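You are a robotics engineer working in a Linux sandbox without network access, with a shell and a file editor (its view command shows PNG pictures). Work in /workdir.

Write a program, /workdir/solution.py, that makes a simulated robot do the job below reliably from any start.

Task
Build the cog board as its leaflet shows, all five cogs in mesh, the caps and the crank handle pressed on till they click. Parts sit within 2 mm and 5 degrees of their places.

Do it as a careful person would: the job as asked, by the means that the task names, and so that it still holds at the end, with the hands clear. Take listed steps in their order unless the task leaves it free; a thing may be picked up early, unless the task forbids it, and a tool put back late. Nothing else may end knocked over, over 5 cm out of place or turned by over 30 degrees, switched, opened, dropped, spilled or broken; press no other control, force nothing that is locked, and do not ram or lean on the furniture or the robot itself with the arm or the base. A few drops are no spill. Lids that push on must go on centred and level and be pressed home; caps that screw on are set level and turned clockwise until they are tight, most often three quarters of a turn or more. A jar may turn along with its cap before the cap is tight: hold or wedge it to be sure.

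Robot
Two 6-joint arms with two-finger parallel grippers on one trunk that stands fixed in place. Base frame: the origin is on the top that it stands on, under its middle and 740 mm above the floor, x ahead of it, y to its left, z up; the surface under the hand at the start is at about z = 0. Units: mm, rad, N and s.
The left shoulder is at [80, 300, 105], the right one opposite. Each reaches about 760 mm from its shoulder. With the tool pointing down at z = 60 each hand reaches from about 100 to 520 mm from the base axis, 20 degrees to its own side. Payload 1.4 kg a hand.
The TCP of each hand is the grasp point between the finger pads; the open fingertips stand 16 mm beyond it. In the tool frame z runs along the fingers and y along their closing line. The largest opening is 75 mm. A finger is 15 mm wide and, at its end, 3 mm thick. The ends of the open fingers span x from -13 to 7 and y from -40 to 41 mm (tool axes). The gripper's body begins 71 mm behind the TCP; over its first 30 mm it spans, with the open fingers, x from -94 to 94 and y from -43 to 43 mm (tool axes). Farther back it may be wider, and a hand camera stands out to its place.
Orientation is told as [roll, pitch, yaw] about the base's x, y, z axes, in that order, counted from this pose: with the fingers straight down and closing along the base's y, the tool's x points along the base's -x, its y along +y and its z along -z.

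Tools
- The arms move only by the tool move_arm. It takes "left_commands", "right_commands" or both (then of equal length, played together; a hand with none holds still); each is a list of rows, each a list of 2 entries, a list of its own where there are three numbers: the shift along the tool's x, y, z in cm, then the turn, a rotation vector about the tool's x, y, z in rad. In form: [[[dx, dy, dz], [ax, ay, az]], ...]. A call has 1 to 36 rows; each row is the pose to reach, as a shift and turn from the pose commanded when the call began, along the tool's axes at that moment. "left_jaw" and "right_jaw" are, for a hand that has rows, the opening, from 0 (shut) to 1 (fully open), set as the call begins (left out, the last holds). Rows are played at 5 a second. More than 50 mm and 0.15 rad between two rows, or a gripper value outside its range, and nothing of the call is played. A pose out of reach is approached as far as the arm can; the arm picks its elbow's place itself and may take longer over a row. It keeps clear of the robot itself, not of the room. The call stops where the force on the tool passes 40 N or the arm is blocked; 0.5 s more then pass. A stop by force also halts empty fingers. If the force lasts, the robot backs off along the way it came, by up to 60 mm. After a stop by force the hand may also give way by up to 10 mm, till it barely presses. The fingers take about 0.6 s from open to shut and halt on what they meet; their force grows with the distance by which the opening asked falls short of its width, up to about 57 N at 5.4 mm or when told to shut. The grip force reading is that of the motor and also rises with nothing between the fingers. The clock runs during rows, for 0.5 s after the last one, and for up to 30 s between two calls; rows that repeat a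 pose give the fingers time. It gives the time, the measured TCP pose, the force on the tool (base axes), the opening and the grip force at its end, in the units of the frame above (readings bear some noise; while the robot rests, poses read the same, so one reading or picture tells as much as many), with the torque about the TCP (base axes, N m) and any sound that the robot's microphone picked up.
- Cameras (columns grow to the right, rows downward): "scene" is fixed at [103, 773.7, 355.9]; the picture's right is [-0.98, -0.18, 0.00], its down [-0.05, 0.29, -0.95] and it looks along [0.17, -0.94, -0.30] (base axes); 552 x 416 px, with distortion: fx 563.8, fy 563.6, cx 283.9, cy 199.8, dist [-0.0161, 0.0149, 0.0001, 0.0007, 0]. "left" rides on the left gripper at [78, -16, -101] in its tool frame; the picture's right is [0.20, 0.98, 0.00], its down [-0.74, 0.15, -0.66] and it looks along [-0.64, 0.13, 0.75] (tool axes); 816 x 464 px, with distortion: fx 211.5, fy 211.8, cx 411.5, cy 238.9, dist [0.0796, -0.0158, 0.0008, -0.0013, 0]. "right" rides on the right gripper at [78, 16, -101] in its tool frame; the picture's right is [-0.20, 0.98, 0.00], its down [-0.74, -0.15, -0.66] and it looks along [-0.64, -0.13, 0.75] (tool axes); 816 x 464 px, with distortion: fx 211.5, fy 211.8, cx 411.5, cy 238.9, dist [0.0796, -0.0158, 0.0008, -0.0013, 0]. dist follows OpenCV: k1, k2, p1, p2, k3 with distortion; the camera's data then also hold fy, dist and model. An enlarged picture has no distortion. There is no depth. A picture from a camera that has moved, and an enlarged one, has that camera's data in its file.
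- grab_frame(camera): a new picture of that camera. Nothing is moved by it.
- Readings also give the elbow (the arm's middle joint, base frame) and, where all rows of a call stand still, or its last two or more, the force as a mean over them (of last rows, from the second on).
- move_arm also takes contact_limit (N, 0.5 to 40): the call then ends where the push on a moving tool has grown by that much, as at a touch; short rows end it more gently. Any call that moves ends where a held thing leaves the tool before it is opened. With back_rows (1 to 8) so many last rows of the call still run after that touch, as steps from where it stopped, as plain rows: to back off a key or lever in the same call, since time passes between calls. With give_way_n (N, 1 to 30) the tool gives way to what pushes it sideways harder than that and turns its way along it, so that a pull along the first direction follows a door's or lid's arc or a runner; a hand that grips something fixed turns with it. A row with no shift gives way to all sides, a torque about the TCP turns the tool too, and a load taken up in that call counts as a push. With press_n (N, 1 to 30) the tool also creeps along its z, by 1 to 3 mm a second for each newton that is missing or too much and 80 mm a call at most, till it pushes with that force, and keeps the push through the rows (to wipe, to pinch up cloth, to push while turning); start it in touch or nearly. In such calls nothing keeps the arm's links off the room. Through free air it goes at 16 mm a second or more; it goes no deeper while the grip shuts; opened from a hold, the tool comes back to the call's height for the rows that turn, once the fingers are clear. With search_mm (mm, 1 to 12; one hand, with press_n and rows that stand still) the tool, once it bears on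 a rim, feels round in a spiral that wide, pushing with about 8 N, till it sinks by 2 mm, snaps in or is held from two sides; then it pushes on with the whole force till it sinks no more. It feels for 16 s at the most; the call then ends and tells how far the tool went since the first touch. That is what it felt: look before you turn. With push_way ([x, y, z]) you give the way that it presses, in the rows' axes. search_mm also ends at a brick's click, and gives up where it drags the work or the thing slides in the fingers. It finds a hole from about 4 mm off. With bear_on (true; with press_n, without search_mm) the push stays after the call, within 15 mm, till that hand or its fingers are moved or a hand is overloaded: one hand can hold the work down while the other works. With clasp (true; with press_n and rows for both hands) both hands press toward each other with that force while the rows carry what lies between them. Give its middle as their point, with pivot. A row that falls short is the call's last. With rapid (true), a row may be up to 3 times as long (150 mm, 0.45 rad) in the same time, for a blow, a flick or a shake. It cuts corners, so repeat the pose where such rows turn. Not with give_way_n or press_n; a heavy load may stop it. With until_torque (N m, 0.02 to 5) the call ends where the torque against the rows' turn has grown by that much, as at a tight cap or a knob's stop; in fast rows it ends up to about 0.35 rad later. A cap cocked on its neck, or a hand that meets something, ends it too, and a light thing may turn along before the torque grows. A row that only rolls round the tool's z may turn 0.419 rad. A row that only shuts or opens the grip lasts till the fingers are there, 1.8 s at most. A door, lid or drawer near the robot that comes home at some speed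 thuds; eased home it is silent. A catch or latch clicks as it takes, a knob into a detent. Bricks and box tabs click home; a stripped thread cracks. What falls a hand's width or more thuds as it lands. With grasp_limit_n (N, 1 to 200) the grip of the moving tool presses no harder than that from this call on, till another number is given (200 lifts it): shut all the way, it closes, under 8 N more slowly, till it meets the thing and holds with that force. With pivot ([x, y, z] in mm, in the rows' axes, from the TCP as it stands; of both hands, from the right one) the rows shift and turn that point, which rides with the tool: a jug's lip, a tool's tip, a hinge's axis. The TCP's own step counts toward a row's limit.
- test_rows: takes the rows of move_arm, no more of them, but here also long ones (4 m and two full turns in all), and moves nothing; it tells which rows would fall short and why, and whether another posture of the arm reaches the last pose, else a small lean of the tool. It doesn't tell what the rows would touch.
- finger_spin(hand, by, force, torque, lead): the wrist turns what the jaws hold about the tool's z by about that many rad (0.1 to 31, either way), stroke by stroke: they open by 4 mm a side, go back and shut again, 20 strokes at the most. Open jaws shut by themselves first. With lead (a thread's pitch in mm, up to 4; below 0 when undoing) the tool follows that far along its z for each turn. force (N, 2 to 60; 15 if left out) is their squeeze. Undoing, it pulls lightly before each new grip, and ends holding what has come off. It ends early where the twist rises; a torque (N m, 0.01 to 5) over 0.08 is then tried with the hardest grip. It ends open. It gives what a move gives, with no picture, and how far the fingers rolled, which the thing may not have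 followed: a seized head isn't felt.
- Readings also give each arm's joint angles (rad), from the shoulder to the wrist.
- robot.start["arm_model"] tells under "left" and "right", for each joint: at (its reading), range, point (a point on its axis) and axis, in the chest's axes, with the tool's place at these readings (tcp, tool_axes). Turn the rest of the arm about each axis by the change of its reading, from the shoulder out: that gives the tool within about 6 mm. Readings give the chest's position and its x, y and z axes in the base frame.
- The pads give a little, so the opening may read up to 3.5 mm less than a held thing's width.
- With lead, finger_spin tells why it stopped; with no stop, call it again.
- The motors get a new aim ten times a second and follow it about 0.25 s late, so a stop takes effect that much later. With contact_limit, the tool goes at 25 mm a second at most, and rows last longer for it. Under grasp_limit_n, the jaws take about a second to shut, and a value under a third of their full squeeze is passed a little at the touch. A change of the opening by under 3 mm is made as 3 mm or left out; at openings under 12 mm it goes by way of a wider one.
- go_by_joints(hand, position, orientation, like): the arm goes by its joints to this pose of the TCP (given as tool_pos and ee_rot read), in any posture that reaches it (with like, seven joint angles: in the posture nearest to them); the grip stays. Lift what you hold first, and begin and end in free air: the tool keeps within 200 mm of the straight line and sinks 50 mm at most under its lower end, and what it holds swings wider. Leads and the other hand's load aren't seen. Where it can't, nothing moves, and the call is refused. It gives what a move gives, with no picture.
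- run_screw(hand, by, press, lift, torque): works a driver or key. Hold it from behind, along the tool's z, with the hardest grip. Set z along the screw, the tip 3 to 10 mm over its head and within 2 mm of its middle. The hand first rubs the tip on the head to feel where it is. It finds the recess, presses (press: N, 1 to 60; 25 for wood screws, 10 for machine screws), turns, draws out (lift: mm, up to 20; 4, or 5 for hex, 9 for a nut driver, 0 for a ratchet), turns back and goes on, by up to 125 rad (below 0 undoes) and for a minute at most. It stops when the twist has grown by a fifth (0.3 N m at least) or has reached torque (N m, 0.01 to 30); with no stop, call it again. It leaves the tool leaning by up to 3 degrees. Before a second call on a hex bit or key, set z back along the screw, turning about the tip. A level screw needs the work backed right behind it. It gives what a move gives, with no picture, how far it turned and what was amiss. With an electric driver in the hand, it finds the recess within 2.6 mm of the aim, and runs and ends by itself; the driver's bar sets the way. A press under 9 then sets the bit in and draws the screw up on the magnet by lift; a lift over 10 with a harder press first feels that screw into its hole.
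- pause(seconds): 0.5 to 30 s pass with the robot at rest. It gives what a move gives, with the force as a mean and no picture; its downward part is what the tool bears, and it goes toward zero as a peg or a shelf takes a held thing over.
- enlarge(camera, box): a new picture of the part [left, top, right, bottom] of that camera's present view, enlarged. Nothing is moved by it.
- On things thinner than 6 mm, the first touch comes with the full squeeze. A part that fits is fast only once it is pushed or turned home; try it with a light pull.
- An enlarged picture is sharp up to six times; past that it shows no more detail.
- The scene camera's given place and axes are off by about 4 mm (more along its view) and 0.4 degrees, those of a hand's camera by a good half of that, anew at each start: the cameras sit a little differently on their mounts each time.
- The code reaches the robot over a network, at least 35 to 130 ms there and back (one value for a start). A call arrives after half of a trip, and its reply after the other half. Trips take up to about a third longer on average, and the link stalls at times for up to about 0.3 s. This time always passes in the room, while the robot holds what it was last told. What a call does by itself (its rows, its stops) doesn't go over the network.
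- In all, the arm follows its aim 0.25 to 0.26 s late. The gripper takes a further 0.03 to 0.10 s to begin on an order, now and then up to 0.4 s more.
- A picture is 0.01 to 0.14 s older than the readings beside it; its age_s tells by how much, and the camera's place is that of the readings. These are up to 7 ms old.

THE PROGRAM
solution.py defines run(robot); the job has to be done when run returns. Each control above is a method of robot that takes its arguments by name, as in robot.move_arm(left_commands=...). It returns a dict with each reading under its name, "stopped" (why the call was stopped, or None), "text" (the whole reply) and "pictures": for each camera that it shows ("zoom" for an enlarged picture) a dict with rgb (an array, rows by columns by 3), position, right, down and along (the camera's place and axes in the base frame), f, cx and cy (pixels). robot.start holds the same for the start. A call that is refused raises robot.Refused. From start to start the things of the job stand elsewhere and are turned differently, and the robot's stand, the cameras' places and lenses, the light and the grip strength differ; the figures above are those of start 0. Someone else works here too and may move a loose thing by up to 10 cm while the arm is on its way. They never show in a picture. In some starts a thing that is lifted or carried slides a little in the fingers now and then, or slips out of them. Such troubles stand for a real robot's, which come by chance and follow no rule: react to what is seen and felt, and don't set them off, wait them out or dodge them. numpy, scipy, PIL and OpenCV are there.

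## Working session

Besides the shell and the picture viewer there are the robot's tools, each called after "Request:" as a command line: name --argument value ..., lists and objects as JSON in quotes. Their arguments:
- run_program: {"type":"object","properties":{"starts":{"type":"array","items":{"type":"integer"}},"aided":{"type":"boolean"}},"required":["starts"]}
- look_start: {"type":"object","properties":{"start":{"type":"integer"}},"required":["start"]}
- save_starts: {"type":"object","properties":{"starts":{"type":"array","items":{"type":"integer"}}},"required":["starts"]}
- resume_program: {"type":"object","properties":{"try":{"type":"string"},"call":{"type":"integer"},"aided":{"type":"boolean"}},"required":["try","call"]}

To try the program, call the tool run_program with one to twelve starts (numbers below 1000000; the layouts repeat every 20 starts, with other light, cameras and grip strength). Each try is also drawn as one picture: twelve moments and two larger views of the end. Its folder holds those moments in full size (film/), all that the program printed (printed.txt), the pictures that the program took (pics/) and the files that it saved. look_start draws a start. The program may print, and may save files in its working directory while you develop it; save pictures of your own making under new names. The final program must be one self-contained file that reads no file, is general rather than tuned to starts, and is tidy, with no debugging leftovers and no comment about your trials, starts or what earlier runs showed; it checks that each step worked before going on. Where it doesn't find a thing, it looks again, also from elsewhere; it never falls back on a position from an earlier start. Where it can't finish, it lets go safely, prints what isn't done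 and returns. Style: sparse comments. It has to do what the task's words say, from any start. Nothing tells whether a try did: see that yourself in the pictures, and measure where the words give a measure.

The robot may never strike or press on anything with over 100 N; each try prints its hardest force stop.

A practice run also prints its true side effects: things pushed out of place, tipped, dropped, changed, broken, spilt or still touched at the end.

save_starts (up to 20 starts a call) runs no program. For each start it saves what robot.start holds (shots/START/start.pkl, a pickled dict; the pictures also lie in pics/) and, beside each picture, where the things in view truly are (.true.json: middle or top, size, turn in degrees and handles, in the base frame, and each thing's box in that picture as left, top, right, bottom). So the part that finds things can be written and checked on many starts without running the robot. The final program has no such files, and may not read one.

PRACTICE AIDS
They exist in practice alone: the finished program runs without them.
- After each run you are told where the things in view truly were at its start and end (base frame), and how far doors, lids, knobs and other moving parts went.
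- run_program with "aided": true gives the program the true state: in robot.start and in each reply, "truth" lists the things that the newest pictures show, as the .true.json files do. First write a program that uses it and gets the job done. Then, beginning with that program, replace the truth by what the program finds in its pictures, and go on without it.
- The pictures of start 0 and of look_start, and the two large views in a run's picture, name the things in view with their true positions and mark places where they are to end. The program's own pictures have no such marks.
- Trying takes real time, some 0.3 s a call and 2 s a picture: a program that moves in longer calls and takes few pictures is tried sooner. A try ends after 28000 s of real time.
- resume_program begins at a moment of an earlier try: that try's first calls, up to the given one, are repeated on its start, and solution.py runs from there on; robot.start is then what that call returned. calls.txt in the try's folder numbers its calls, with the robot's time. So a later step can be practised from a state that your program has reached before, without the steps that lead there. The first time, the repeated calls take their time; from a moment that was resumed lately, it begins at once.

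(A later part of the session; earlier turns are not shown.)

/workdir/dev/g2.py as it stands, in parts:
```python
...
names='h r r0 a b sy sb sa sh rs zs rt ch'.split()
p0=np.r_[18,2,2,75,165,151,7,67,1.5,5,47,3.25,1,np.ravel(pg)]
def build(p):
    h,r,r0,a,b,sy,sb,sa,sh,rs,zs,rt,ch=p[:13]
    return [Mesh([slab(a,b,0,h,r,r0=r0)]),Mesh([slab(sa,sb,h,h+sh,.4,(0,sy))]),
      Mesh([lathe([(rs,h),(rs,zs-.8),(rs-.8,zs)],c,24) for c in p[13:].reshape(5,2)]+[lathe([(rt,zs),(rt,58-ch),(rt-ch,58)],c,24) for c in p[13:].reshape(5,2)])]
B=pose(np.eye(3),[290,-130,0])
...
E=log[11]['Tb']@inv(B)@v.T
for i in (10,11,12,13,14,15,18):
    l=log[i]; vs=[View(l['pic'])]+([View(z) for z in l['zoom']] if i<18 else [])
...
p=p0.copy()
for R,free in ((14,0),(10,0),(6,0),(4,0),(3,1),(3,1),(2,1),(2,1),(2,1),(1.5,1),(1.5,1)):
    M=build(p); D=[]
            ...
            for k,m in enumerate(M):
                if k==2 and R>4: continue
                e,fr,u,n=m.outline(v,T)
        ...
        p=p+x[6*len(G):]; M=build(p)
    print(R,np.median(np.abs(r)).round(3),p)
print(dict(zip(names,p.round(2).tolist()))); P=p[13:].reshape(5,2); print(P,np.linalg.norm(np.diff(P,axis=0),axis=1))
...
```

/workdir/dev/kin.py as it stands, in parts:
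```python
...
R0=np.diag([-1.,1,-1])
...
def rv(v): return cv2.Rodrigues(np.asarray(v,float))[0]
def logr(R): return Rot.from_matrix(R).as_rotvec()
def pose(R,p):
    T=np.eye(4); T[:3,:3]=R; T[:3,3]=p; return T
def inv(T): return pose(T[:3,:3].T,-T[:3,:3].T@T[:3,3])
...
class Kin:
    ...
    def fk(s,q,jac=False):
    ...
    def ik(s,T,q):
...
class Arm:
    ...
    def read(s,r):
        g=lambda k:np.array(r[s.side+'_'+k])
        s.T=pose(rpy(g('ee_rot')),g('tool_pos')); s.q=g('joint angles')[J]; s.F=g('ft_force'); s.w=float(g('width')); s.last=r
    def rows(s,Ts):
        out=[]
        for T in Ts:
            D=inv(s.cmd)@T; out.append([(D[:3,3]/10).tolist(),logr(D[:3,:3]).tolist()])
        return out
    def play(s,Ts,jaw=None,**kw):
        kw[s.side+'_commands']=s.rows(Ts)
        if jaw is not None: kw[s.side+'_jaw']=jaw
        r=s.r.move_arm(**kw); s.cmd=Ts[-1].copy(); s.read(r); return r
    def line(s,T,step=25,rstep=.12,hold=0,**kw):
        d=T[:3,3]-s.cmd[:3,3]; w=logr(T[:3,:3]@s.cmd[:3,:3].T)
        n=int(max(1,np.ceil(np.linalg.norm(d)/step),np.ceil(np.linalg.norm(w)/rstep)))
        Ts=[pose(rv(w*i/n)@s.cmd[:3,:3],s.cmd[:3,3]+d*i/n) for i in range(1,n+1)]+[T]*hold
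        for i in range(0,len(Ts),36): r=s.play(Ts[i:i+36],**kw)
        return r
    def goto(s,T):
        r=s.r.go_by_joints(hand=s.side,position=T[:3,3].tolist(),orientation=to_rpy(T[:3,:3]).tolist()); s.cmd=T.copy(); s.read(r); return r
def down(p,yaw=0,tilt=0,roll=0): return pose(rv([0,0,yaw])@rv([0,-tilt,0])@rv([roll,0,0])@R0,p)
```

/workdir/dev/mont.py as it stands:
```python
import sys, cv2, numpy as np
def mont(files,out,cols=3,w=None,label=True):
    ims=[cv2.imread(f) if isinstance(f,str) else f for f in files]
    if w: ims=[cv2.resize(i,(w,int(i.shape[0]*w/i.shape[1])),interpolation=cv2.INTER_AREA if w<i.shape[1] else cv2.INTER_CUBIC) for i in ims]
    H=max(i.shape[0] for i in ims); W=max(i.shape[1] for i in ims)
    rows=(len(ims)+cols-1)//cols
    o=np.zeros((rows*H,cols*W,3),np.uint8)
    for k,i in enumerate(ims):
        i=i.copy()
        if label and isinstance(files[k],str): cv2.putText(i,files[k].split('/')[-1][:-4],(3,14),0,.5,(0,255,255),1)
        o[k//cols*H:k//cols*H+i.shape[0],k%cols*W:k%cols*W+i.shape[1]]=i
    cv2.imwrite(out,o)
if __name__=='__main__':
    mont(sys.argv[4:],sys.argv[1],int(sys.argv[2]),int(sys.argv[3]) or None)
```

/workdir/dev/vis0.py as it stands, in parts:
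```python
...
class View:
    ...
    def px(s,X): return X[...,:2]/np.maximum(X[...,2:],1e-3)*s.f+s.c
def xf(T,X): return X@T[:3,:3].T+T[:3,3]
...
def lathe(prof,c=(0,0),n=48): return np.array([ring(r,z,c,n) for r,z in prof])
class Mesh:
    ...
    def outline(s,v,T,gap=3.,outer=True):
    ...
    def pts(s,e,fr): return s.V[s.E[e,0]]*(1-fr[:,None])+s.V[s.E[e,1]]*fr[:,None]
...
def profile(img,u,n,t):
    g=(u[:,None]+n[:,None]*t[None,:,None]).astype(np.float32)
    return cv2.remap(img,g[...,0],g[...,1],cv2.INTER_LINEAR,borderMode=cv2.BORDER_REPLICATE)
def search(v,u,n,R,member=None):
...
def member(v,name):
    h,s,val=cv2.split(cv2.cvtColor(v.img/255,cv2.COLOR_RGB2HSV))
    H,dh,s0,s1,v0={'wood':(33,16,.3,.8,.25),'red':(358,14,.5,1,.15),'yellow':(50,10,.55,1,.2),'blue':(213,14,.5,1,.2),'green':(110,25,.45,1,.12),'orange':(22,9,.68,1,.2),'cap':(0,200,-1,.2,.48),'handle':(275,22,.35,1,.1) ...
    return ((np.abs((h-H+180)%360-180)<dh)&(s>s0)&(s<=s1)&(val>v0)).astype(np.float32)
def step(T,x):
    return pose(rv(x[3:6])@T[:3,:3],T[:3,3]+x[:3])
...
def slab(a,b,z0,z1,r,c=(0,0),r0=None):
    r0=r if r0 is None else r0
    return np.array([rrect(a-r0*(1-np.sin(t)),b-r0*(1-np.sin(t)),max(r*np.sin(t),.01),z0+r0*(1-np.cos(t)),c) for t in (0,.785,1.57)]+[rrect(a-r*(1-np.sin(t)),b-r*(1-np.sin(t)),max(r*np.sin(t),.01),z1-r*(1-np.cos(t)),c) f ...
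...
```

View /workdir/dev/m.png

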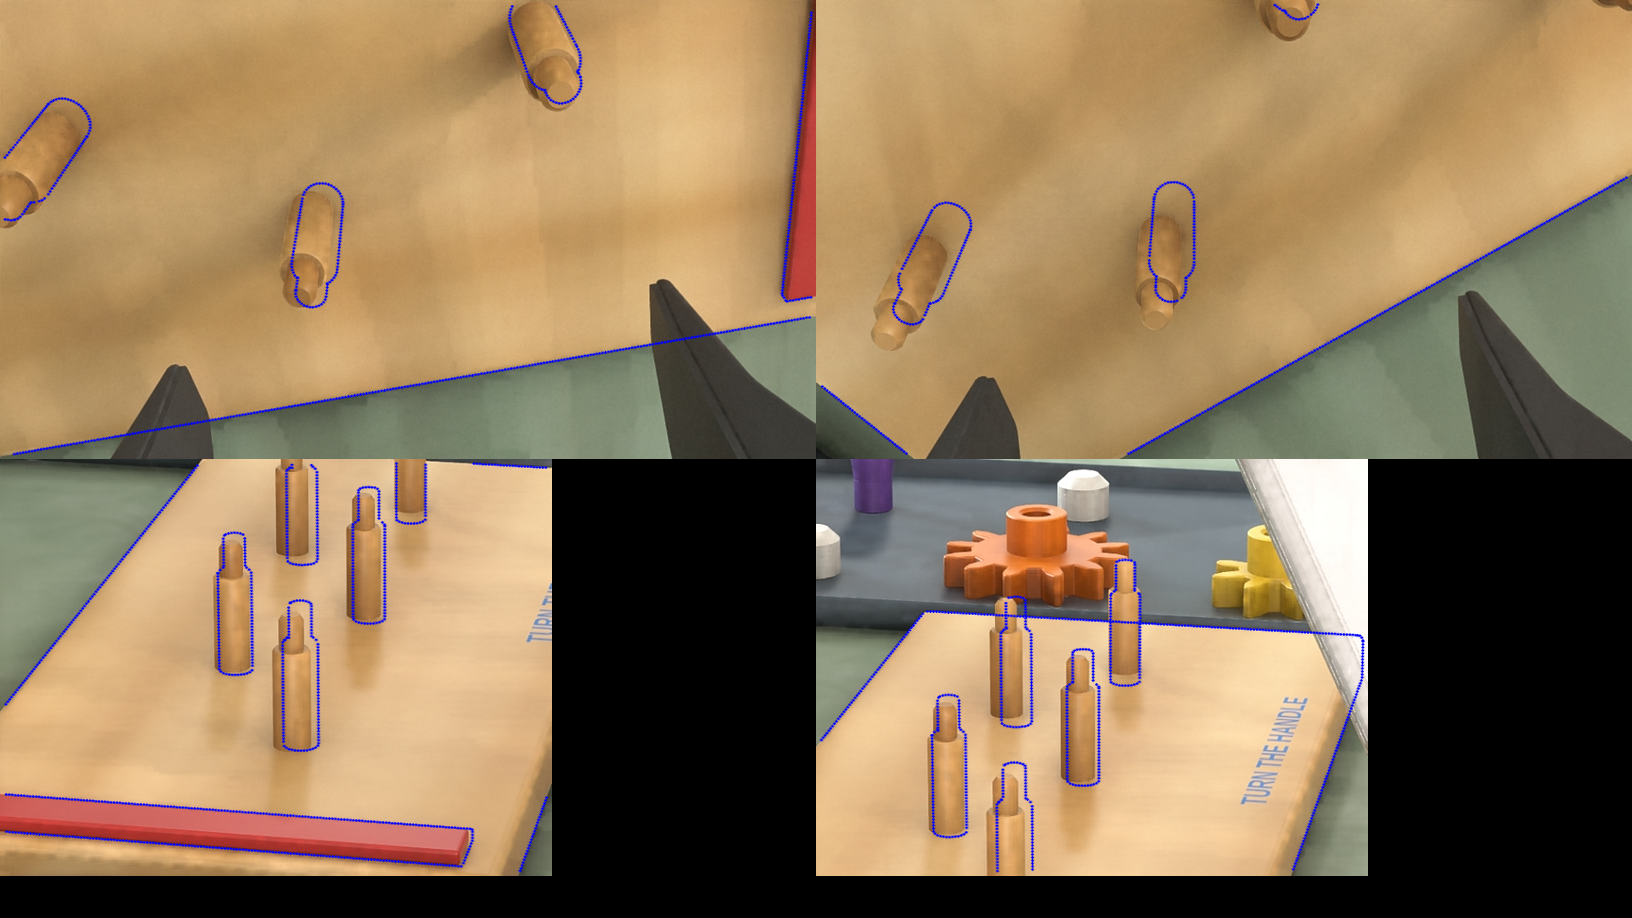

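```bash
cd /workdir/dev; cat > g2b.py <<'E'
from vis0 import *
np.set_printoptions(precision=2,suppress=True)
log=pickle.load(open('log5.pkl','rb')); p,Ts=pickle.load(open('g2.pkl','rb'))
a=(View(log[11]['zoom'][0]),Ts[1]); b=(View(log[13]['zoom'][0]),Ts[3]); c=(View(log[2]['pic']),Ts[9]); d=(View(log[3]['pic']),Ts[9])
for obs in ([(a,(557,90)),(c,(291,156))],[(a,(305,293)),(c,(231,84))],[(a,(10,207)),(c,(363,37)),(b,(474,22))],[(b,(339,320)),(d,(190,141))],[(b,(72,338)),(d,(309,103))]):
    A=0;bb=0
    for (v,T),u in obs:
        Tc=inv(T); r=Tc[:3,:3]@np.r_[(np.array(u)-v.c)/v.f,1]; r/=np.linalg.norm(r); M=np.eye(3)-np.outer(r,r); A=A+M; bb=bb+M@Tc[:3,3]
    print(np.linalg.solve(A,bb))
E
python3 g2b.py
```

```text
[-8.7  89.47 54.36]
[19.7  37.4  55.16]
[ -7.86 -11.1   54.58]
[ 24.52 -63.72  55.18]
[  -3.67 -111.46   55.  ]
```

```bash
cd /workdir/dev; python3 - <<'E'
s=open('g2.py').read()
s=s.replace("p0=np.r_[18,2,2,75,165,151,7,67,1.5,5,47,3.25,1,np.ravel(pg)]","pg=[(-9.7,90.5),(19,38.4),(-8.9,-10),(23.4,-61),(-4.7,-108.5)]\np0=np.r_[20,2,3,75,165,152,8,65.5,2,5,47,3.25,1,np.ravel(pg),58]")
s=s.replace("p[13:].","p[13:23].").replace("58-ch),(rt-ch,58)","p[23]-ch),(rt-ch,p[23])")
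s=s.replace("((14,0),(10,0),(6,0),(4,0),(3,1),(3,1),(2,1),(2,1),(2,1),(1.5,1),(1.5,1))","((25,0),(14,0),(10,0),(6,0),(4,0),(5,1),(5,1),(4,1),(4,1),(3,1),(3,1),(2,1),(2,1),(2,1),(1.5,1),(1.5,1),(1.,1),(1.,1))").replace("k==2 and R>4","k==2 and R>5").replace("(10,11,12,13,14,15,18)","(10,11,12,13,14,18)").replace("    print(R,np.median","    if R<1.2: print(R,np.median")
open('g2.py','w').write(s)
E
time python3 g2.py
```

```text
[[ -11.47   89.95]
 [  17.46   39.31]
 [ -11.04   -8.58]
 [  19.01  -55.82]
 [  -7.39 -100.77]]
[array([ 63.99, 145.72,  20.  ]), array([ 65.89, 160.38,  20.  ]), array([-62.95, 146.94,  20.  ]), array([-60.42, 160.01,  20.  ])]
1.0 0.169 [  18.72    3.39    4.76   75.07  165.    151.82    7.54   64.81    3.63    4.99   45.84    3.31    1.46   -8.82   90.58   19.68   37.09   -8.28  -11.05   23.96  -62.78   -3.98 -111.12   55.23]
1.0 0.164 [  18.71    3.38    4.72   75.07  165.    151.83    7.54   64.8     3.64    4.99   45.84    3.31    1.51   -8.83   90.61   19.67   37.11   -8.28  -11.05   23.96  -62.78   -3.98 -111.14   55.25]
{'h': 18.71, 'r': 3.38, 'r0': 4.72, 'a': 75.07, 'b': 165.0, 'sy': 151.83, 'sb': 7.54, 'sa': 64.8, 'sh': 3.64, 'rs': 4.99, 'zs': 45.84, 'rt': 3.31, 'ch': 1.51}
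[[  -8.83   90.61]
 [  19.67   37.11]
 [  -8.28  -11.05]
 [  23.96  -62.78]
 [  -3.98 -111.14]] [60.62 55.68 60.96 55.85]
0 cam [-3.37  0.9  -3.73] [ 2.76 -0.39 -0.15]
1 cam [-7.25  6.68 -7.33] [ 1.43 -2.59 -0.93]
2 cam [-8.31  6.1  -7.67] [ 1.69 -2.57 -0.87]
3 cam [-4.91  4.77 -5.45] [ 0.86 -2.93 -0.94]
4 cam [-6.21  4.38 -6.77] [ 0.79 -3.03 -0.84]
5 cam [-5.75 -1.35 -6.78] [-0.49 -3.23 -1.06]
6 cam [-1.97 -3.25 -1.31] [ 1.22 -0.88  0.39]
7 cam [-2.16 -2.16 -0.93] [ 1.17 -0.88  0.41]
8 cam [ 2.44 -6.49 -1.23] [-0.02  0.15 -0.13]
real	0m12.192s
user	0m17.241s
sys	0m0.245s
```

View /workdir/dev/m.png

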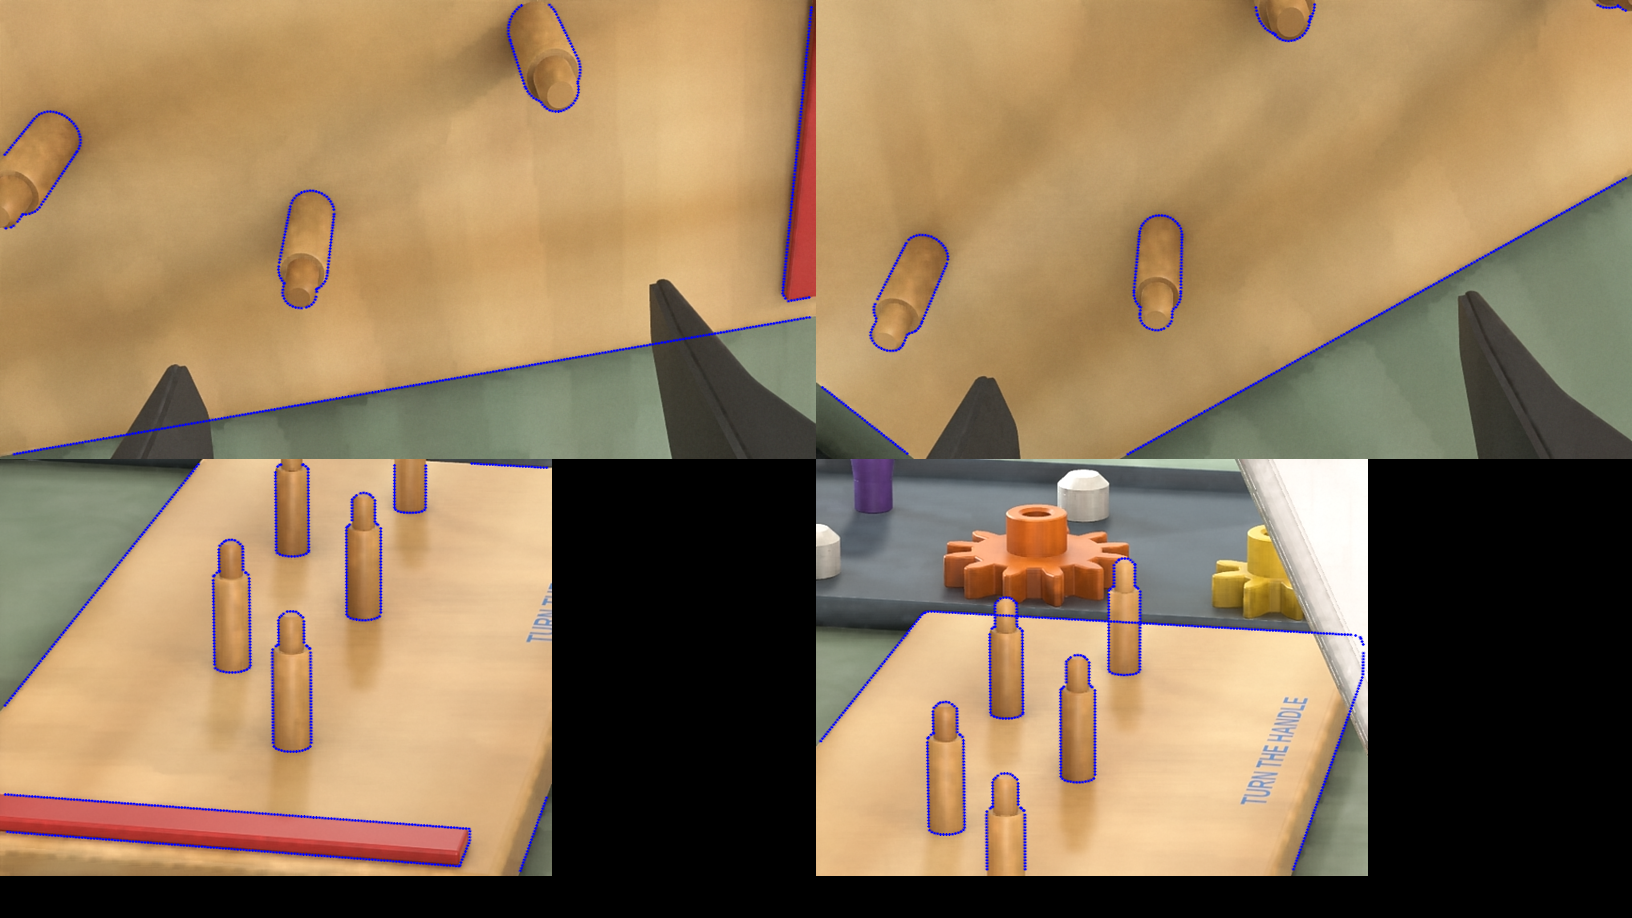

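```bash
cd /workdir; cat > dev/e3.py <<'E'
def proj(p,X):
    d=np.asarray(X,float)-p['position']; z=d@p['along']
    x=np.array([d@p['right']/z,d@p['down']/z]); r2=x@x; k=p.get('dist',[0,0])
    return x*(1+k[0]*r2+k[1]*r2*r2)*p['f']+[p['cx'],p['cy']]
def run(robot):
    np.set_printoptions(precision=3,suppress=True,linewidth=200)
    log=[]; rng=np.random.default_rng(1)
    bx,by=[t for t in robot.start['truth'] if t['name']=='cog board'][0]['centre'][:2]
    def shot(a,pts=(),zs=4,tag=''):
        r=robot.grab_frame(camera=a.side); p=r['pictures'][a.side]
        log.append(dict(side=a.side,T=a.T,q=a.q,cmd=a.cmd,w=a.w,F=a.F,M=a.last[a.side+'_moment'],pic=p,zoom=[],tag=tag))
        for X in pts:
            u=proj(p,X); w,h=408/zs,232/zs
            u=np.clip(u,[w,h],[816-w,464-h])
            r=robot.enlarge(camera=a.side,box=[int(u[0]-w),int(u[1]-h),int(u[0]+w),int(u[1]+h)]); log[-1]['zoom'].append(r['pictures']['zoom'])
    def scene(X,zs=6):
        p=robot.start['pictures']['scene']; u=proj(p,X); w,h=276/zs,208/zs
        u=np.clip(u,[w,h],[552-w,416-h])
        r=robot.enlarge(camera='scene',box=[int(u[0]-w),int(u[1]-h),int(u[0]+w),int(u[1]+h)]); log.append(dict(side='scene',pic=r['pictures']['zoom']))
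    L=Arm(robot,'left'); R=Arm(robot,'right')
    L.goto(down([300,420,120],.4)); R.goto(down([250,-520,120],-.8))
    scene([bx,by,20],2.2); scene([bx,by+80,20],5); scene([bx,by-80,20],5)
    for a,sg in ((L,1),(R,-1)):
        a.line(down([300,300*sg,120])); n=0
        while n<26:
            p=np.array([bx+rng.uniform(-40,70),by+rng.uniform(-120,120),rng.uniform(95,150)])
            az=np.arctan2(p[1]-300*sg,p[0]-60); yaw=np.clip(az*.5+rng.uniform(-.8,.8),-1,1)
            T=down(p,yaw,rng.uniform(-.1,.3),rng.uniform(-.15,.15)); q=a.k.ik(T,a.q)
            if q is None or (q<a.k.lim[:,0]+.08).any() or (q>a.k.lim[:,1]-.08).any() or q[2]<.4: continue
            a.line(T,step=40,rstep=.14,hold=1); shot(a,[[bx,by+rng.uniform(-70,70),30]] if n%4==0 else [],3); n+=1
        T=down([bx,by+sg*60,100],-.3*sg); a.line(T); qc=a.k.ik(T,a.q)
        for j in range(6):
            for u in (1,0,-1,0):
                q=qc.copy(); q[j]+=u*.06; a.play([a.k.fk((q+a.q)/2),a.k.fk(q)])
                if u==0: shot(a,tag='b%d'%j)
        a.line(down([300,300*sg,120])); a.line(down([250,500*sg,120],.7*sg))
    R.line(down([250,-400,100],-.5))
    for r in (95,110,130,150):
        for yaw in (0,-.8,-1.3,-1.8):
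            out=[]
            for tilt in (0,-.2,-.4,-.6):
                Ts=[]
                for rr,z in ((r+60,90),(r,80),(r,30)):
                    Ts.append(pose(rv([0,0,-.5])@rv([0,-tilt,0])@rv([0,0,yaw])@R0,[60+rr*np.cos(.5),-300-rr*np.sin(.5),z]))
                t=robot.test_rows(right_commands=R.rows(Ts))['text']; print(r,yaw,tilt,t[:170].replace('right hand would fall short','').replace('(1 is at the shoulder)',''))
    pickle.dump(log,open('log.pkl','wb'))
E
cat dev/kin.py dev/e3.py > solution.py
```

```text
(no output)
```

Request:
run_program --starts '[6,13]' --aided true

```text
start 6: the program ran to its end; ended at 171 s after 268 calls; force stops 0; side effects: none; picture: runs/006_start6/film.png
truly, at the start (base frame, mm): cog board middle [290.0, -30.0, 29.0], turned -90.0 degrees; red cog middle [275.0, 250.0, 17.0], turned 142.0 degrees; yellow cog middle [261.0, -284.0, 17.0], turned -150.0 degrees; blue cog middle [405.0, 245.0, 17.0], turned 68.0 degrees; green cog middle [169.0, -355.0, 13.0], turned 138.0 degrees; orange cog middle [351.0, -288.0, 17.0], turned -2.0 degrees; white peg cap middle [250.0, 337.0, 13.0], turned -90.0 degrees; white peg cap middle [310.0, 337.0, 13.0], turned -90.0 degrees; white peg cap middle [370.0, 337.0, 13.0], turned -90.0 degrees; white peg cap middle [358.0, -378.0, 13.0], turned -86.0 degrees; white peg cap middle [434.0, -277.0, 13.0], turned -86.0 degrees; purple crank handle middle [440.0, -367.0, 27.0], turned -86.0 degrees; big cog tray middle [340.0, 275.0, 6.0], turned -90.0 degrees; small cog tray middle [349.0, -328.0, 6.0], turned -86.0 degrees; cog board leaflet middle [600.0, 78.0, 133.0], turned -88.0 degrees
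truly, at the end (base frame, mm): cog board middle [224.0, -18.0, 29.0], turned -82.0 degrees; red cog middle [275.0, 250.0, 17.0], turned 142.0 degrees; yellow cog middle [261.0, -284.0, 17.0], turned -150.0 degrees; blue cog middle [405.0, 245.0, 17.0], turned 68.0 degrees; green cog middle [169.0, -355.0, 13.0], turned 138.0 degrees; orange cog middle [351.0, -288.0, 17.0], turned -2.0 degrees; white peg cap middle [250.0, 337.0, 13.0], turned -90.0 degrees; white peg cap middle [310.0, 337.0, 13.0], turned -90.0 degrees; white peg cap middle [370.0, 337.0, 13.0], turned -90.0 degrees; white peg cap middle [358.0, -378.0, 13.0], turned -86.0 degrees; white peg cap middle [434.0, -277.0, 13.0], turned -86.0 degrees; purple crank handle middle [440.0, -367.0, 27.0], turned -86.0 degrees; small cog tray middle [349.0, -328.0, 6.0], turned -86.0 degrees; big cog tray middle [340.0, 275.0, 6.0], turned -90.0 degrees
row 1, 2 (row 1: joint 4 at its end ; short by 10.0 mm and 0.454 rad; another posture of the arm reaches the last pose)
130 0 0 : row 3 (row 3: the arm would meet the robot's body; short by 47.0 mm and 0.0 rad; no clear posture reaches the last pose from here; it does wi
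130 0 -0.2 : row 3 (row 3: the arm would meet the robot's body; short by 15.0 mm and 0.0 rad; no clear posture reaches the last pose from here; it does wi
130 0 -0.4 every row is in reach
130 0 -0.6 : row 1 (row 1: joint 4 at its end ; short by 4.0 mm and 0.105 rad; another posture of the arm reaches the last pose)
130 -0.8 0 every row is in reach
130 -0.8 -0.2 every row is in reach
130 -0.8 -0.4 every row is in reach
130 -0.8 -0.6 : row 1, 2 (row 1: joint 4 at its end ; short by 4.0 mm and 0.175 rad; another posture of the arm reaches the last pose)
130 -1.3 0 every row is in reach
130 -1.3 -0.2 every row is in reach
130 -1.3 -0.4 every row is in reach
130 -1.3 -0.6 : row 1, 2 (row 1: joint 4 at its end ; short by 5.0 mm and 0.314 rad; another posture of the arm reaches the last pose)
130 -1.8 0 : row 3 (row 3: the arm would meet the robot's body; short by 34.0 mm and 0.0 rad; no clear posture reaches the last pose from here; it does wi
130 -1.8 -0.2 every row is in reach
130 -1.8 -0.4 every row is in reach
130 -1.8 -0.6 : row 1, 2 (row 1: joint 4 at its end ; short by 7.0 mm and 0.541 rad; another posture of the arm reaches the last pose)
150 0 0 : row 3 (row 3: the arm would meet the robot's body; short by 26.0 mm and 0.0 rad; no clear posture reaches the last pose from here; it does wi
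150 0 -0.2 every row is in reach
150 0 -0.4 every row is in reach
150 0 -0.6 : row 1, 2 (row 1: joint 4 at its end ; short by 2.0 mm and 0.14 rad; another posture of the arm reaches the last pose)
150 -0.8 0 every row is in reach
150 -0.8 -0.2 every row is in reach
150 -0.8 -0.4 every row is in reach
150 -0.8 -0.6 : row 1, 2 (row 1: joint 4 at its end ; short by 1.0 mm and 0.244 rad; another posture of the arm reaches the last pose)
150 -1.3 0 every row is in reach
150 -1.3 -0.2 every row is in reach
150 -1.3 -0.4 every row is in reach
150 -1.3 -0.6 : row 1, 2 (row 1: joint 4 at its end ; short by 1.0 mm and 0.367 rad; another posture of the arm reaches the last pose)
150 -1.8 0 every row is in reach
150 -1.8 -0.2 every row is in reach
150 -1.8 -0.4 every row is in reach
150 -1.8 -0.6 : row 1, 2 (row 1: joint 4 at its end ; short by 2.0 mm and 0.576 rad; another posture of the arm reaches the last pose)

start 13: the program ran to its end; ended at 192 s after 268 calls; force stops 0; side effects: none; picture: runs/006_start13/film.png
truly, at the start (base frame, mm): cog board middle [290.0, -30.0, 29.0], turned -90.0 degrees; red cog middle [275.0, 250.0, 17.0], turned 142.0 degrees; yellow cog middle [188.0, -309.0, 13.0], turned -108.0 degrees; blue cog middle [405.0, 245.0, 17.0], turned 68.0 degrees; green cog middle [271.0, -352.0, 17.0], turned -80.0 degrees; orange cog middle [356.0, -272.0, 17.0], turned -6.0 degrees; white peg cap middle [250.0, 337.0, 13.0], turned -90.0 degrees; white peg cap middle [310.0, 337.0, 13.0], turned -90.0 degrees; white peg cap middle [370.0, 337.0, 13.0], turned -90.0 degrees; white peg cap middle [356.0, -362.0, 13.0], turned -90.0 degrees; white peg cap middle [439.0, -268.0, 13.0], turned -90.0 degrees; purple crank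 handle middle [439.0, -358.0, 27.0], turned -90.0 degrees; big cog tray middle [340.0, 275.0, 6.0], turned -90.0 degrees; small cog tray middle [351.0, -312.0, 6.0], turned -90.0 degrees; cog board leaflet middle [599.0, 82.0, 133.0], turned -92.0 degrees
truly, at the end (base frame, mm): cog board middle [290.0, -30.0, 29.0], turned -90.0 degrees; red cog middle [275.0, 250.0, 17.0], turned 142.0 degrees; yellow cog middle [188.0, -309.0, 13.0], turned -108.0 degrees; blue cog middle [405.0, 245.0, 17.0], turned 68.0 degrees; green cog middle [271.0, -352.0, 17.0], turned -80.0 degrees; orange cog middle [356.0, -272.0, 17.0], turned -6.0 degrees; white peg cap middle [250.0, 337.0, 13.0], turned -90.0 degrees; white peg cap middle [310.0, 337.0, 13.0], turned -90.0 degrees; white peg cap middle [370.0, 337.0, 13.0], turned -90.0 degrees; white peg cap middle [356.0, -362.0, 13.0], turned -90.0 degrees; white peg cap middle [439.0, -268.0, 13.0], turned -90.0 degrees; purple crank handle middle [439.0, -358.0, 27.0], turned -90.0 degrees; small cog tray middle [351.0, -312.0, 6.0], turned -90.0 degrees; big cog tray middle [340.0, 275.0, 6.0], turned -90.0 degrees
row 1, 2 (row 1: joint 4 at its end ; short by 10.0 mm and 0.454 rad; another posture of the arm reaches the last pose)
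130 0 0 : row 3 (row 3: the arm would meet the robot's body; short by 47.0 mm and 0.0 rad; no clear posture reaches the last pose from here; it does wi
130 0 -0.2 : row 3 (row 3: the arm would meet the robot's body; short by 16.0 mm and 0.0 rad; no clear posture reaches the last pose from here; it does wi
130 0 -0.4 every row is in reach
130 0 -0.6 : row 1 (row 1: joint 4 at its end ; short by 3.0 mm and 0.105 rad; another posture of the arm reaches the last pose)
130 -0.8 0 every row is in reach
130 -0.8 -0.2 every row is in reach
130 -0.8 -0.4 every row is in reach
130 -0.8 -0.6 : row 1, 2 (row 1: joint 4 at its end ; short by 4.0 mm and 0.175 rad; another posture of the arm reaches the last pose)
130 -1.3 0 every row is in reach
130 -1.3 -0.2 every row is in reach
130 -1.3 -0.4 every row is in reach
130 -1.3 -0.6 : row 1, 2 (row 1: joint 4 at its end ; short by 5.0 mm and 0.314 rad; another posture of the arm reaches the last pose)
130 -1.8 0 : row 3 (row 3: the arm would meet the robot's body; short by 34.0 mm and 0.0 rad; no clear posture reaches the last pose from here; it does wi
130 -1.8 -0.2 every row is in reach
130 -1.8 -0.4 every row is in reach
130 -1.8 -0.6 : row 1, 2 (row 1: joint 4 at its end ; short by 7.0 mm and 0.541 rad; another posture of the arm reaches the last pose)
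150 0 0 : row 3 (row 3: the arm would meet the robot's body; short by 26.0 mm and 0.0 rad; no clear posture reaches the last pose from here; it does wi
150 0 -0.2 every row is in reach
150 0 -0.4 every row is in reach
150 0 -0.6 : row 1, 2 (row 1: joint 4 at its end ; short by 2.0 mm and 0.14 rad; another posture of the arm reaches the last pose)
150 -0.8 0 every row is in reach
150 -0.8 -0.2 every row is in reach
150 -0.8 -0.4 every row is in reach
150 -0.8 -0.6 : row 1, 2 (row 1: joint 4 at its end ; short by 1.0 mm and 0.244 rad; another posture of the arm reaches the last pose)
150 -1.3 0 every row is in reach
150 -1.3 -0.2 every row is in reach
150 -1.3 -0.4 every row is in reach
150 -1.3 -0.6 : row 1, 2 (row 1: joint 4 at its end ; short by 1.0 mm and 0.367 rad; another posture of the arm reaches the last pose)
150 -1.8 0 every row is in reach
150 -1.8 -0.2 every row is in reach
150 -1.8 -0.4 every row is in reach
150 -1.8 -0.6 : row 1, 2 (row 1: joint 4 at its end ; short by 2.0 mm and 0.576 rad; another posture of the arm reaches the last pose)
```

```bash
cd /workdir; ls runs; cut -c1-140 runs/006_start6/printed.txt
```

```text
002_start1
003_start4
004_start0
005_start0
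006_start13
006_start6
95 0 0 : row 2, 3 (row 2: the arm would meet the robot's body; short by 27.0 mm and 0.0 rad; no clear posture reaches the last pose from her
95 0 -0.2 : row 2, 3 (row 2: the arm would meet the robot's body; short by 10.0 mm and 0.0 rad; no clear posture reaches the last pose from 
95 0 -0.4 : row 3 (row 3: the arm would meet the robot's body; short by 43.0 mm and 0.0 rad; no clear posture reaches the last pose from her
95 0 -0.6 every row is in reach
95 -0.8 0 : row 2, 3 (row 2: the arm would meet the robot's body; short by 8.0 mm and 0.0 rad; no clear posture reaches the last pose from h
95 -0.8 -0.2 : row 3 (row 3: the arm would meet the robot's body; short by 14.0 mm and 0.0 rad; no clear posture reaches the last pose from 
95 -0.8 -0.4 : row 3 (row 3: the arm would meet the robot's body; short by 34.0 mm and 0.0 rad; another posture of the arm reaches the last 
95 -0.8 -0.6 : row 1, 3 (row 1: joint 4 at its end ; short by 5.0 mm and 0.087 rad; no clear posture reaches the last pose from here; 
95 -1.3 0 : row 2, 3 (row 2: the arm would meet the robot's body; short by 24.0 mm and 0.0 rad; no clear posture reaches the last pose from 
95 -1.3 -0.2 : row 2, 3 (row 2: the arm would meet the robot's body; short by 15.0 mm and 0.0 rad; no clear posture reaches the last pose fr
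95 -1.3 -0.4 : row 2, 3 (row 2: the arm would meet the robot's body; short by 14.0 mm and 0.0 rad; no clear posture reaches the last pose fr
95 -1.3 -0.6 : row 1, 2 (row 1: joint 4 at its end ; short by 10.0 mm and 0.227 rad; another posture of the arm reaches the last pose)
95 -1.8 0 : row 2, 3 (row 2: the arm would meet the robot's body; short by 29.0 mm and 0.0 rad; no clear posture reaches the last pose from 
95 -1.8 -0.2 : row 2, 3 (row 2: the arm would meet the robot's body; short by 21.0 mm and 0.0 rad; no clear posture reaches the last pose fr
95 -1.8 -0.4 : row 2, 3 (row 2: the arm would meet the robot's body; short by 17.0 mm and 0.0 rad; no clear posture reaches the last pose fr
95 -1.8 -0.6 : row 1, 2, 3 (row 1: joint 4 at its end ; short by 14.0 mm and 0.454 rad; another posture of the arm reaches the last po
110 0 0 : row 2, 3 (row 2: the arm would meet the robot's body; short by 14.0 mm and 0.0 rad; no clear posture reaches the last pose from he
110 0 -0.2 : row 3 (row 3: the arm would meet the robot's body; short by 42.0 mm and 0.0 rad; no clear posture reaches the last pose from he
110 0 -0.4 : row 3 (row 3: the arm would meet the robot's body; short by 5.0 mm and 0.0 rad; no clear posture reaches the last pose from her
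110 0 -0.6 : row 1 (row 1: joint 4 at its end ; short by 3.0 mm and 0.052 rad; another posture of the arm reaches the last pose)
110 -0.8 0 every row is in reach
110 -0.8 -0.2 every row is in reach
110 -0.8 -0.4 every row is in reach
110 -0.8 -0.6 : row 1 (row 1: joint 4 at its end ; short by 6.0 mm and 0.14 rad; another posture of the arm reaches the last pose)
110 -1.3 0 : row 2, 3 (row 2: the arm would meet the robot's body; short by 10.0 mm and 0.0 rad; no clear posture reaches the last pose from
110 -1.3 -0.2 : row 3 (row 3: the arm would meet the robot's body; short by 49.0 mm and 0.0 rad; no clear posture reaches the last pose from
110 -1.3 -0.4 every row is in reach
110 -1.3 -0.6 : row 1, 2 (row 1: joint 4 at its end ; short by 9.0 mm and 0.279 rad; another posture of the arm reaches the last pose)
110 -1.8 0 : row 2, 3 (row 2: the arm would meet the robot's body; short by 15.0 mm and 0.0 rad; no clear posture reaches the last pose from
110 -1.8 -0.2 : row 2, 3 (row 2: the arm would meet the robot's body; short by 7.0 mm and 0.0 rad; no clear posture reaches the last pose fr
110 -1.8 -0.4 every row is in reach
110 -1.8 -0.6 : row 1, 2 (row 1: joint 4 at its end ; short by 10.0 mm and 0.454 rad; another posture of the arm reaches the last pose)
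130 0 0 : row 3 (row 3: the arm would meet the robot's body; short by 47.0 mm and 0.0 rad; no clear posture reaches the last pose from here;
130 0 -0.2 : row 3 (row 3: the arm would meet the robot's body; short by 15.0 mm and 0.0 rad; no clear posture reaches the last pose from he
130 0 -0.4 every row is in reach
130 0 -0.6 : row 1 (row 1: joint 4 at its end ; short by 4.0 mm and 0.105 rad; another posture of the arm reaches the last pose)
130 -0.8 0 every row is in reach
130 -0.8 -0.2 every row is in reach
130 -0.8 -0.4 every row is in reach
130 -0.8 -0.6 : row 1, 2 (row 1: joint 4 at its end ; short by 4.0 mm and 0.175 rad; another posture of the arm reaches the last pose)
130 -1.3 0 every row is in reach
130 -1.3 -0.2 every row is in reach
130 -1.3 -0.4 every row is in reach
130 -1.3 -0.6 : row 1, 2 (row 1: joint 4 at its end ; short by 5.0 mm and 0.314 rad; another posture of the arm reaches the last pose)
130 -1.8 0 : row 3 (row 3: the arm would meet the robot's body; short by 34.0 mm and 0.0 rad; no clear posture reaches the last pose from he
130 -1.8 -0.2 every row is in reach
130 -1.8 -0.4 every row is in reach
130 -1.8 -0.6 : row 1, 2 (row 1: joint 4 at its end ; short by 7.0 mm and 0.541 rad; another posture of the arm reaches the last pose)
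150 0 0 : row 3 (row 3: the arm would meet the robot's body; short by 26.0 mm and 0.0 rad; no clear posture reaches the last pose from here;
150 0 -0.2 every row is in reach
150 0 -0.4 every row is in reach
150 0 -0.6 : row 1, 2 (row 1: joint 4 at its end ; short by 2.0 mm and 0.14 rad; another posture of the arm reaches the last pose)
150 -0.8 0 every row is in reach
150 -0.8 -0.2 every row is in reach
150 -0.8 -0.4 every row is in reach
150 -0.8 -0.6 : row 1, 2 (row 1: joint 4 at its end ; short by 1.0 mm and 0.244 rad; another posture of the arm reaches the last pose)
150 -1.3 0 every row is in reach
150 -1.3 -0.2 every row is in reach
150 -1.3 -0.4 every row is in reach
150 -1.3 -0.6 : row 1, 2 (row 1: joint 4 at its end ; short by 1.0 mm and 0.367 rad; another posture of the arm reaches the last pose)
150 -1.8 0 every row is in reach
150 -1.8 -0.2 every row is in reach
150 -1.8 -0.4 every row is in reach
150 -1.8 -0.6 : row 1, 2 (row 1: joint 4 at its end ; short by 2.0 mm and 0.576 rad; another posture of the arm reaches the last pose)
```

```bash
cd /workdir/dev; cat > g3.py <<'E'
from vis0 import *
from mont import mont
import sys
np.set_printoptions(precision=2,suppress=True,linewidth=200)
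def build(p):
    h,r,r0,a,b,sy,sb,sa,sh,rs,zs,rt,ch=p[:13]
    return [Mesh([slab(a,b,0,h,r,r0=r0)]),Mesh([slab(sa,sb,h,h+sh,.4,(0,sy))]),
      Mesh([lathe([(rs,h),(rs,zs-.8),(rs-.8,zs)],c,24) for c in p[13:23].reshape(5,2)]+[lathe([(rt,zs),(rt,p[23]-ch),(rt-ch,p[23])],c,24) for c in p[13:23].reshape(5,2)])]
def corr(vs,T,M,R):
    D=[]
    for v in vs:
        if not hasattr(v,'mem'): v.mem=(member(v,'wood'),member(v,'red'))
        w,r=v.mem; Rv=R*(1 if v.f<300 else 2)
        for k,m in enumerate(M):
            if k==2 and R>3: continue
            e,fr,u,n=m.outline(v,T)
            if not len(u): continue
            d,ok=search(v,u,n,Rv,[np.maximum(w,r),r,None][k]); u=u+n*d[:,None]
            ok&=(profile(v.img,u,n,np.array([-3,3.])).max(2).min(1)>70)|(k==0)
            D.append((v,k,e[ok],fr[ok],u[ok],n[ok]))
    return D
def fitb(vs,T,M,Rs):
    for R in Rs:
        D=[(v,M[k].pts(e,fr),u,n) for v,k,e,fr,u,n in corr(vs,T,M,R)]
        res=lambda T:np.concatenate([((v.px(xf(T,X))-u)*n).sum(1) for v,X,u,n in D]+[np.zeros(1)])
        for it in range(5):
            r=res(T); Jm=np.array([(res(step(T,1e-4*x))-r)/1e-4 for x in np.eye(6)]).T
            w=1/(1+(r/(R/4))**2); H=Jm.T@(Jm*w[:,None])+np.diag([1e-2]*3+[100]*3)*R*R
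            T=step(T,-np.linalg.solve(H,Jm.T@(w*r)))
    return T,res(T),H
if __name__=='__main__':
  M=build(pickle.load(open('g2.pkl','rb'))[0])
  for s in (6,13):
    log=pickle.load(open(f'../runs/006_start{s}/log.pkl','rb')); Bs=[pose(np.eye(3),[290,-30,0])]+([pose(rv([0,0,np.radians(8)]),[224,-18,0])] if s==6 else [])
    E={'left':np.eye(4),'right':np.eye(4),'scene':np.eye(4)}
    for i,l in enumerate(log):
        v=View(l['pic']); best=None
        for b,B in enumerate(Bs):
          for E0 in (E[l['side']],np.eye(4)):
            T,r,H=fitb([v],E0@inv(v.T)@B,M,[25,20,12,8,5,3,2,1.5,1]); sc=(np.abs(r)<.4).sum()
            if best is None or sc>best[0]+10: best=sc,b,T,r,H
        sc,b,T,r,H=best; l['Tb']=T; l['b']=b; l['H']=H; l['sc']=sc; E[l['side']]=T@inv(Bs[b])@v.T
        if l['side']!='scene':
            Tt=Bs[b]@inv(T)@inv(v.T)@l['T']
            if i%4==0 and not l['tag']: print(s,i,l['side'],b,sc,len(r),'tcp',Tt[:3,3]-l['T'][:3,3],'rot',np.degrees(logr(Tt[:3,:3]@l['T'][:3,:3].T)),'q',l['q'])
    print(''.join(str(l['b']) for l in log))
    pickle.dump(log,open(f'log6_{s}.pkl','wb'))
E
time python3 g3.py
```

```text
6 4 left 1 383 477 tcp [-6.18 -9.1  -3.56] rot [-3.05 -2.73  3.74] q [0.87 0.48 1.32 1.23 1.61 0.82]
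6 8 left 1 311 355 tcp [ -3.48 -10.29  -2.12] rot [-1.13 -2.87  3.74] q [0.65 0.43 1.38 1.25 1.48 0.73]
6 12 left 1 316 373 tcp [ -6.96 -10.51  -3.31] rot [-3.4  -2.62  3.48] q [0.9  0.41 1.35 1.23 1.74 0.58]
6 16 left 1 355 421 tcp [ -8.22 -11.38  -7.05] rot [-2.65 -2.9   3.98] q [0.93 0.49 1.32 1.37 1.66 0.32]
6 20 left 1 91 98 tcp [-10.31 -11.93   5.85] rot [-3.81 -5.38  2.95] q [0.69 0.44 1.24 1.36 1.81 0.63]
6 24 left 1 345 457 tcp [ -8.83 -10.71  -2.97] rot [-3.02 -2.48  3.38] q [0.96 0.48 1.26 1.24 1.58 1.01]
6 28 left 1 351 396 tcp [-6.98 -9.26 -4.35] rot [-2.65 -2.91  3.89] q [0.8  0.37 1.5  1.19 1.62 0.24]
6 44 right 1 357 382 tcp [ 1.55 -0.74 -2.77] rot [ 0.55 -2.26  3.16] q [0.77 0.53 1.17 1.43 1.5  0.27]
6 48 right 1 380 438 tcp [-2.29  4.12 -0.76] rot [-1.12 -3.01  3.01] q [0.7  0.23 1.58 1.25 1.47 0.43]
6 52 right 1 304 372 tcp [-2.28  4.54 -0.71] rot [-0.84 -2.54  2.86] q [ 0.85  0.28  1.51  1.21  1.55 -0.04]
6 56 right 1 265 296 tcp [-2.18  3.75  0.32] rot [-0.88 -3.2   2.92] q [0.75 0.38 1.29 1.42 1.52 1.09]
6 60 right 1 402 478 tcp [-0.79  2.79 -0.27] rot [-1.04 -2.73  2.6 ] q [0.67 0.1  1.77 1.21 1.48 0.25]
6 64 right 1 251 270 tcp [-3.87  6.2  -0.03] rot [-1.59 -2.18  2.9 ] q [0.79 0.37 1.4  1.21 1.77 0.44]
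0001111111111111111111111111111111111111111111111111111111111111111111111111111
13 4 left 0 440 561 tcp [ 2.4   5.97 -5.22] rot [ 0.93  0.03 -4.94] q [0.87 0.47 1.33 1.22 1.61 0.83]
13 8 left 0 446 513 tcp [ 1.3   4.39 -4.09] rot [ 0.29 -0.43 -5.15] q [0.65 0.42 1.4  1.25 1.48 0.73]
13 12 left 0 405 492 tcp [ 3.58  4.42 -4.97] rot [ 1.7   0.42 -5.09] q [0.9  0.41 1.34 1.23 1.75 0.57]
13 16 left 0 415 458 tcp [ 5.79  2.17 -5.51] rot [ 0.53  0.7  -4.68] q [0.94 0.5  1.31 1.38 1.65 0.32]
13 20 left 0 237 275 tcp [ 1.81 -3.76  3.12] rot [ 3.13  3.17 -4.02] q [0.69 0.45 1.23 1.36 1.81 0.62]
13 24 left 0 436 501 tcp [ 1.28  6.38 -6.6 ] rot [ 0.94 -0.61 -5.46] q [0.96 0.48 1.25 1.25 1.57 1.  ]
13 28 left 0 370 472 tcp [ 4.52  3.5  -4.12] rot [ 0.97  0.47 -4.87] q [0.8  0.37 1.5  1.18 1.62 0.23]
13 44 right 0 358 416 tcp [ 8.64 -3.43 -6.56] rot [-4.65 -2.18  3.99] q [0.76 0.53 1.16 1.44 1.5  0.27]
13 48 right 0 395 465 tcp [ 6.58 -2.89 -7.94] rot [-5.21 -1.81  3.92] q [0.7  0.23 1.58 1.25 1.47 0.43]
13 52 right 0 278 318 tcp [ 6.58 -1.93 -5.95] rot [-4.93 -2.73  3.56] q [ 0.85  0.28  1.51  1.21  1.56 -0.04]
13 56 right 0 314 376 tcp [ 7.64 -8.69 -9.1 ] rot [-4.43 -2.11  3.74] q [0.74 0.38 1.29 1.42 1.53 1.09]
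13 60 right 0 257 307 tcp [ 8.64 -4.93 -6.63] rot [-4.92 -1.81  3.49] q [0.66 0.1  1.78 1.21 1.48 0.25]
13 64 right 0 431 499 tcp [ 7.28 -2.61 -4.93] rot [-5.38 -1.62  3.43] q [0.79 0.37 1.4  1.21 1.76 0.43]
0000000000000000000000000000000000000000000000000000000000000000000000000000000
real	0m29.871s
user	0m30.224s
sys	0m0.547s
```

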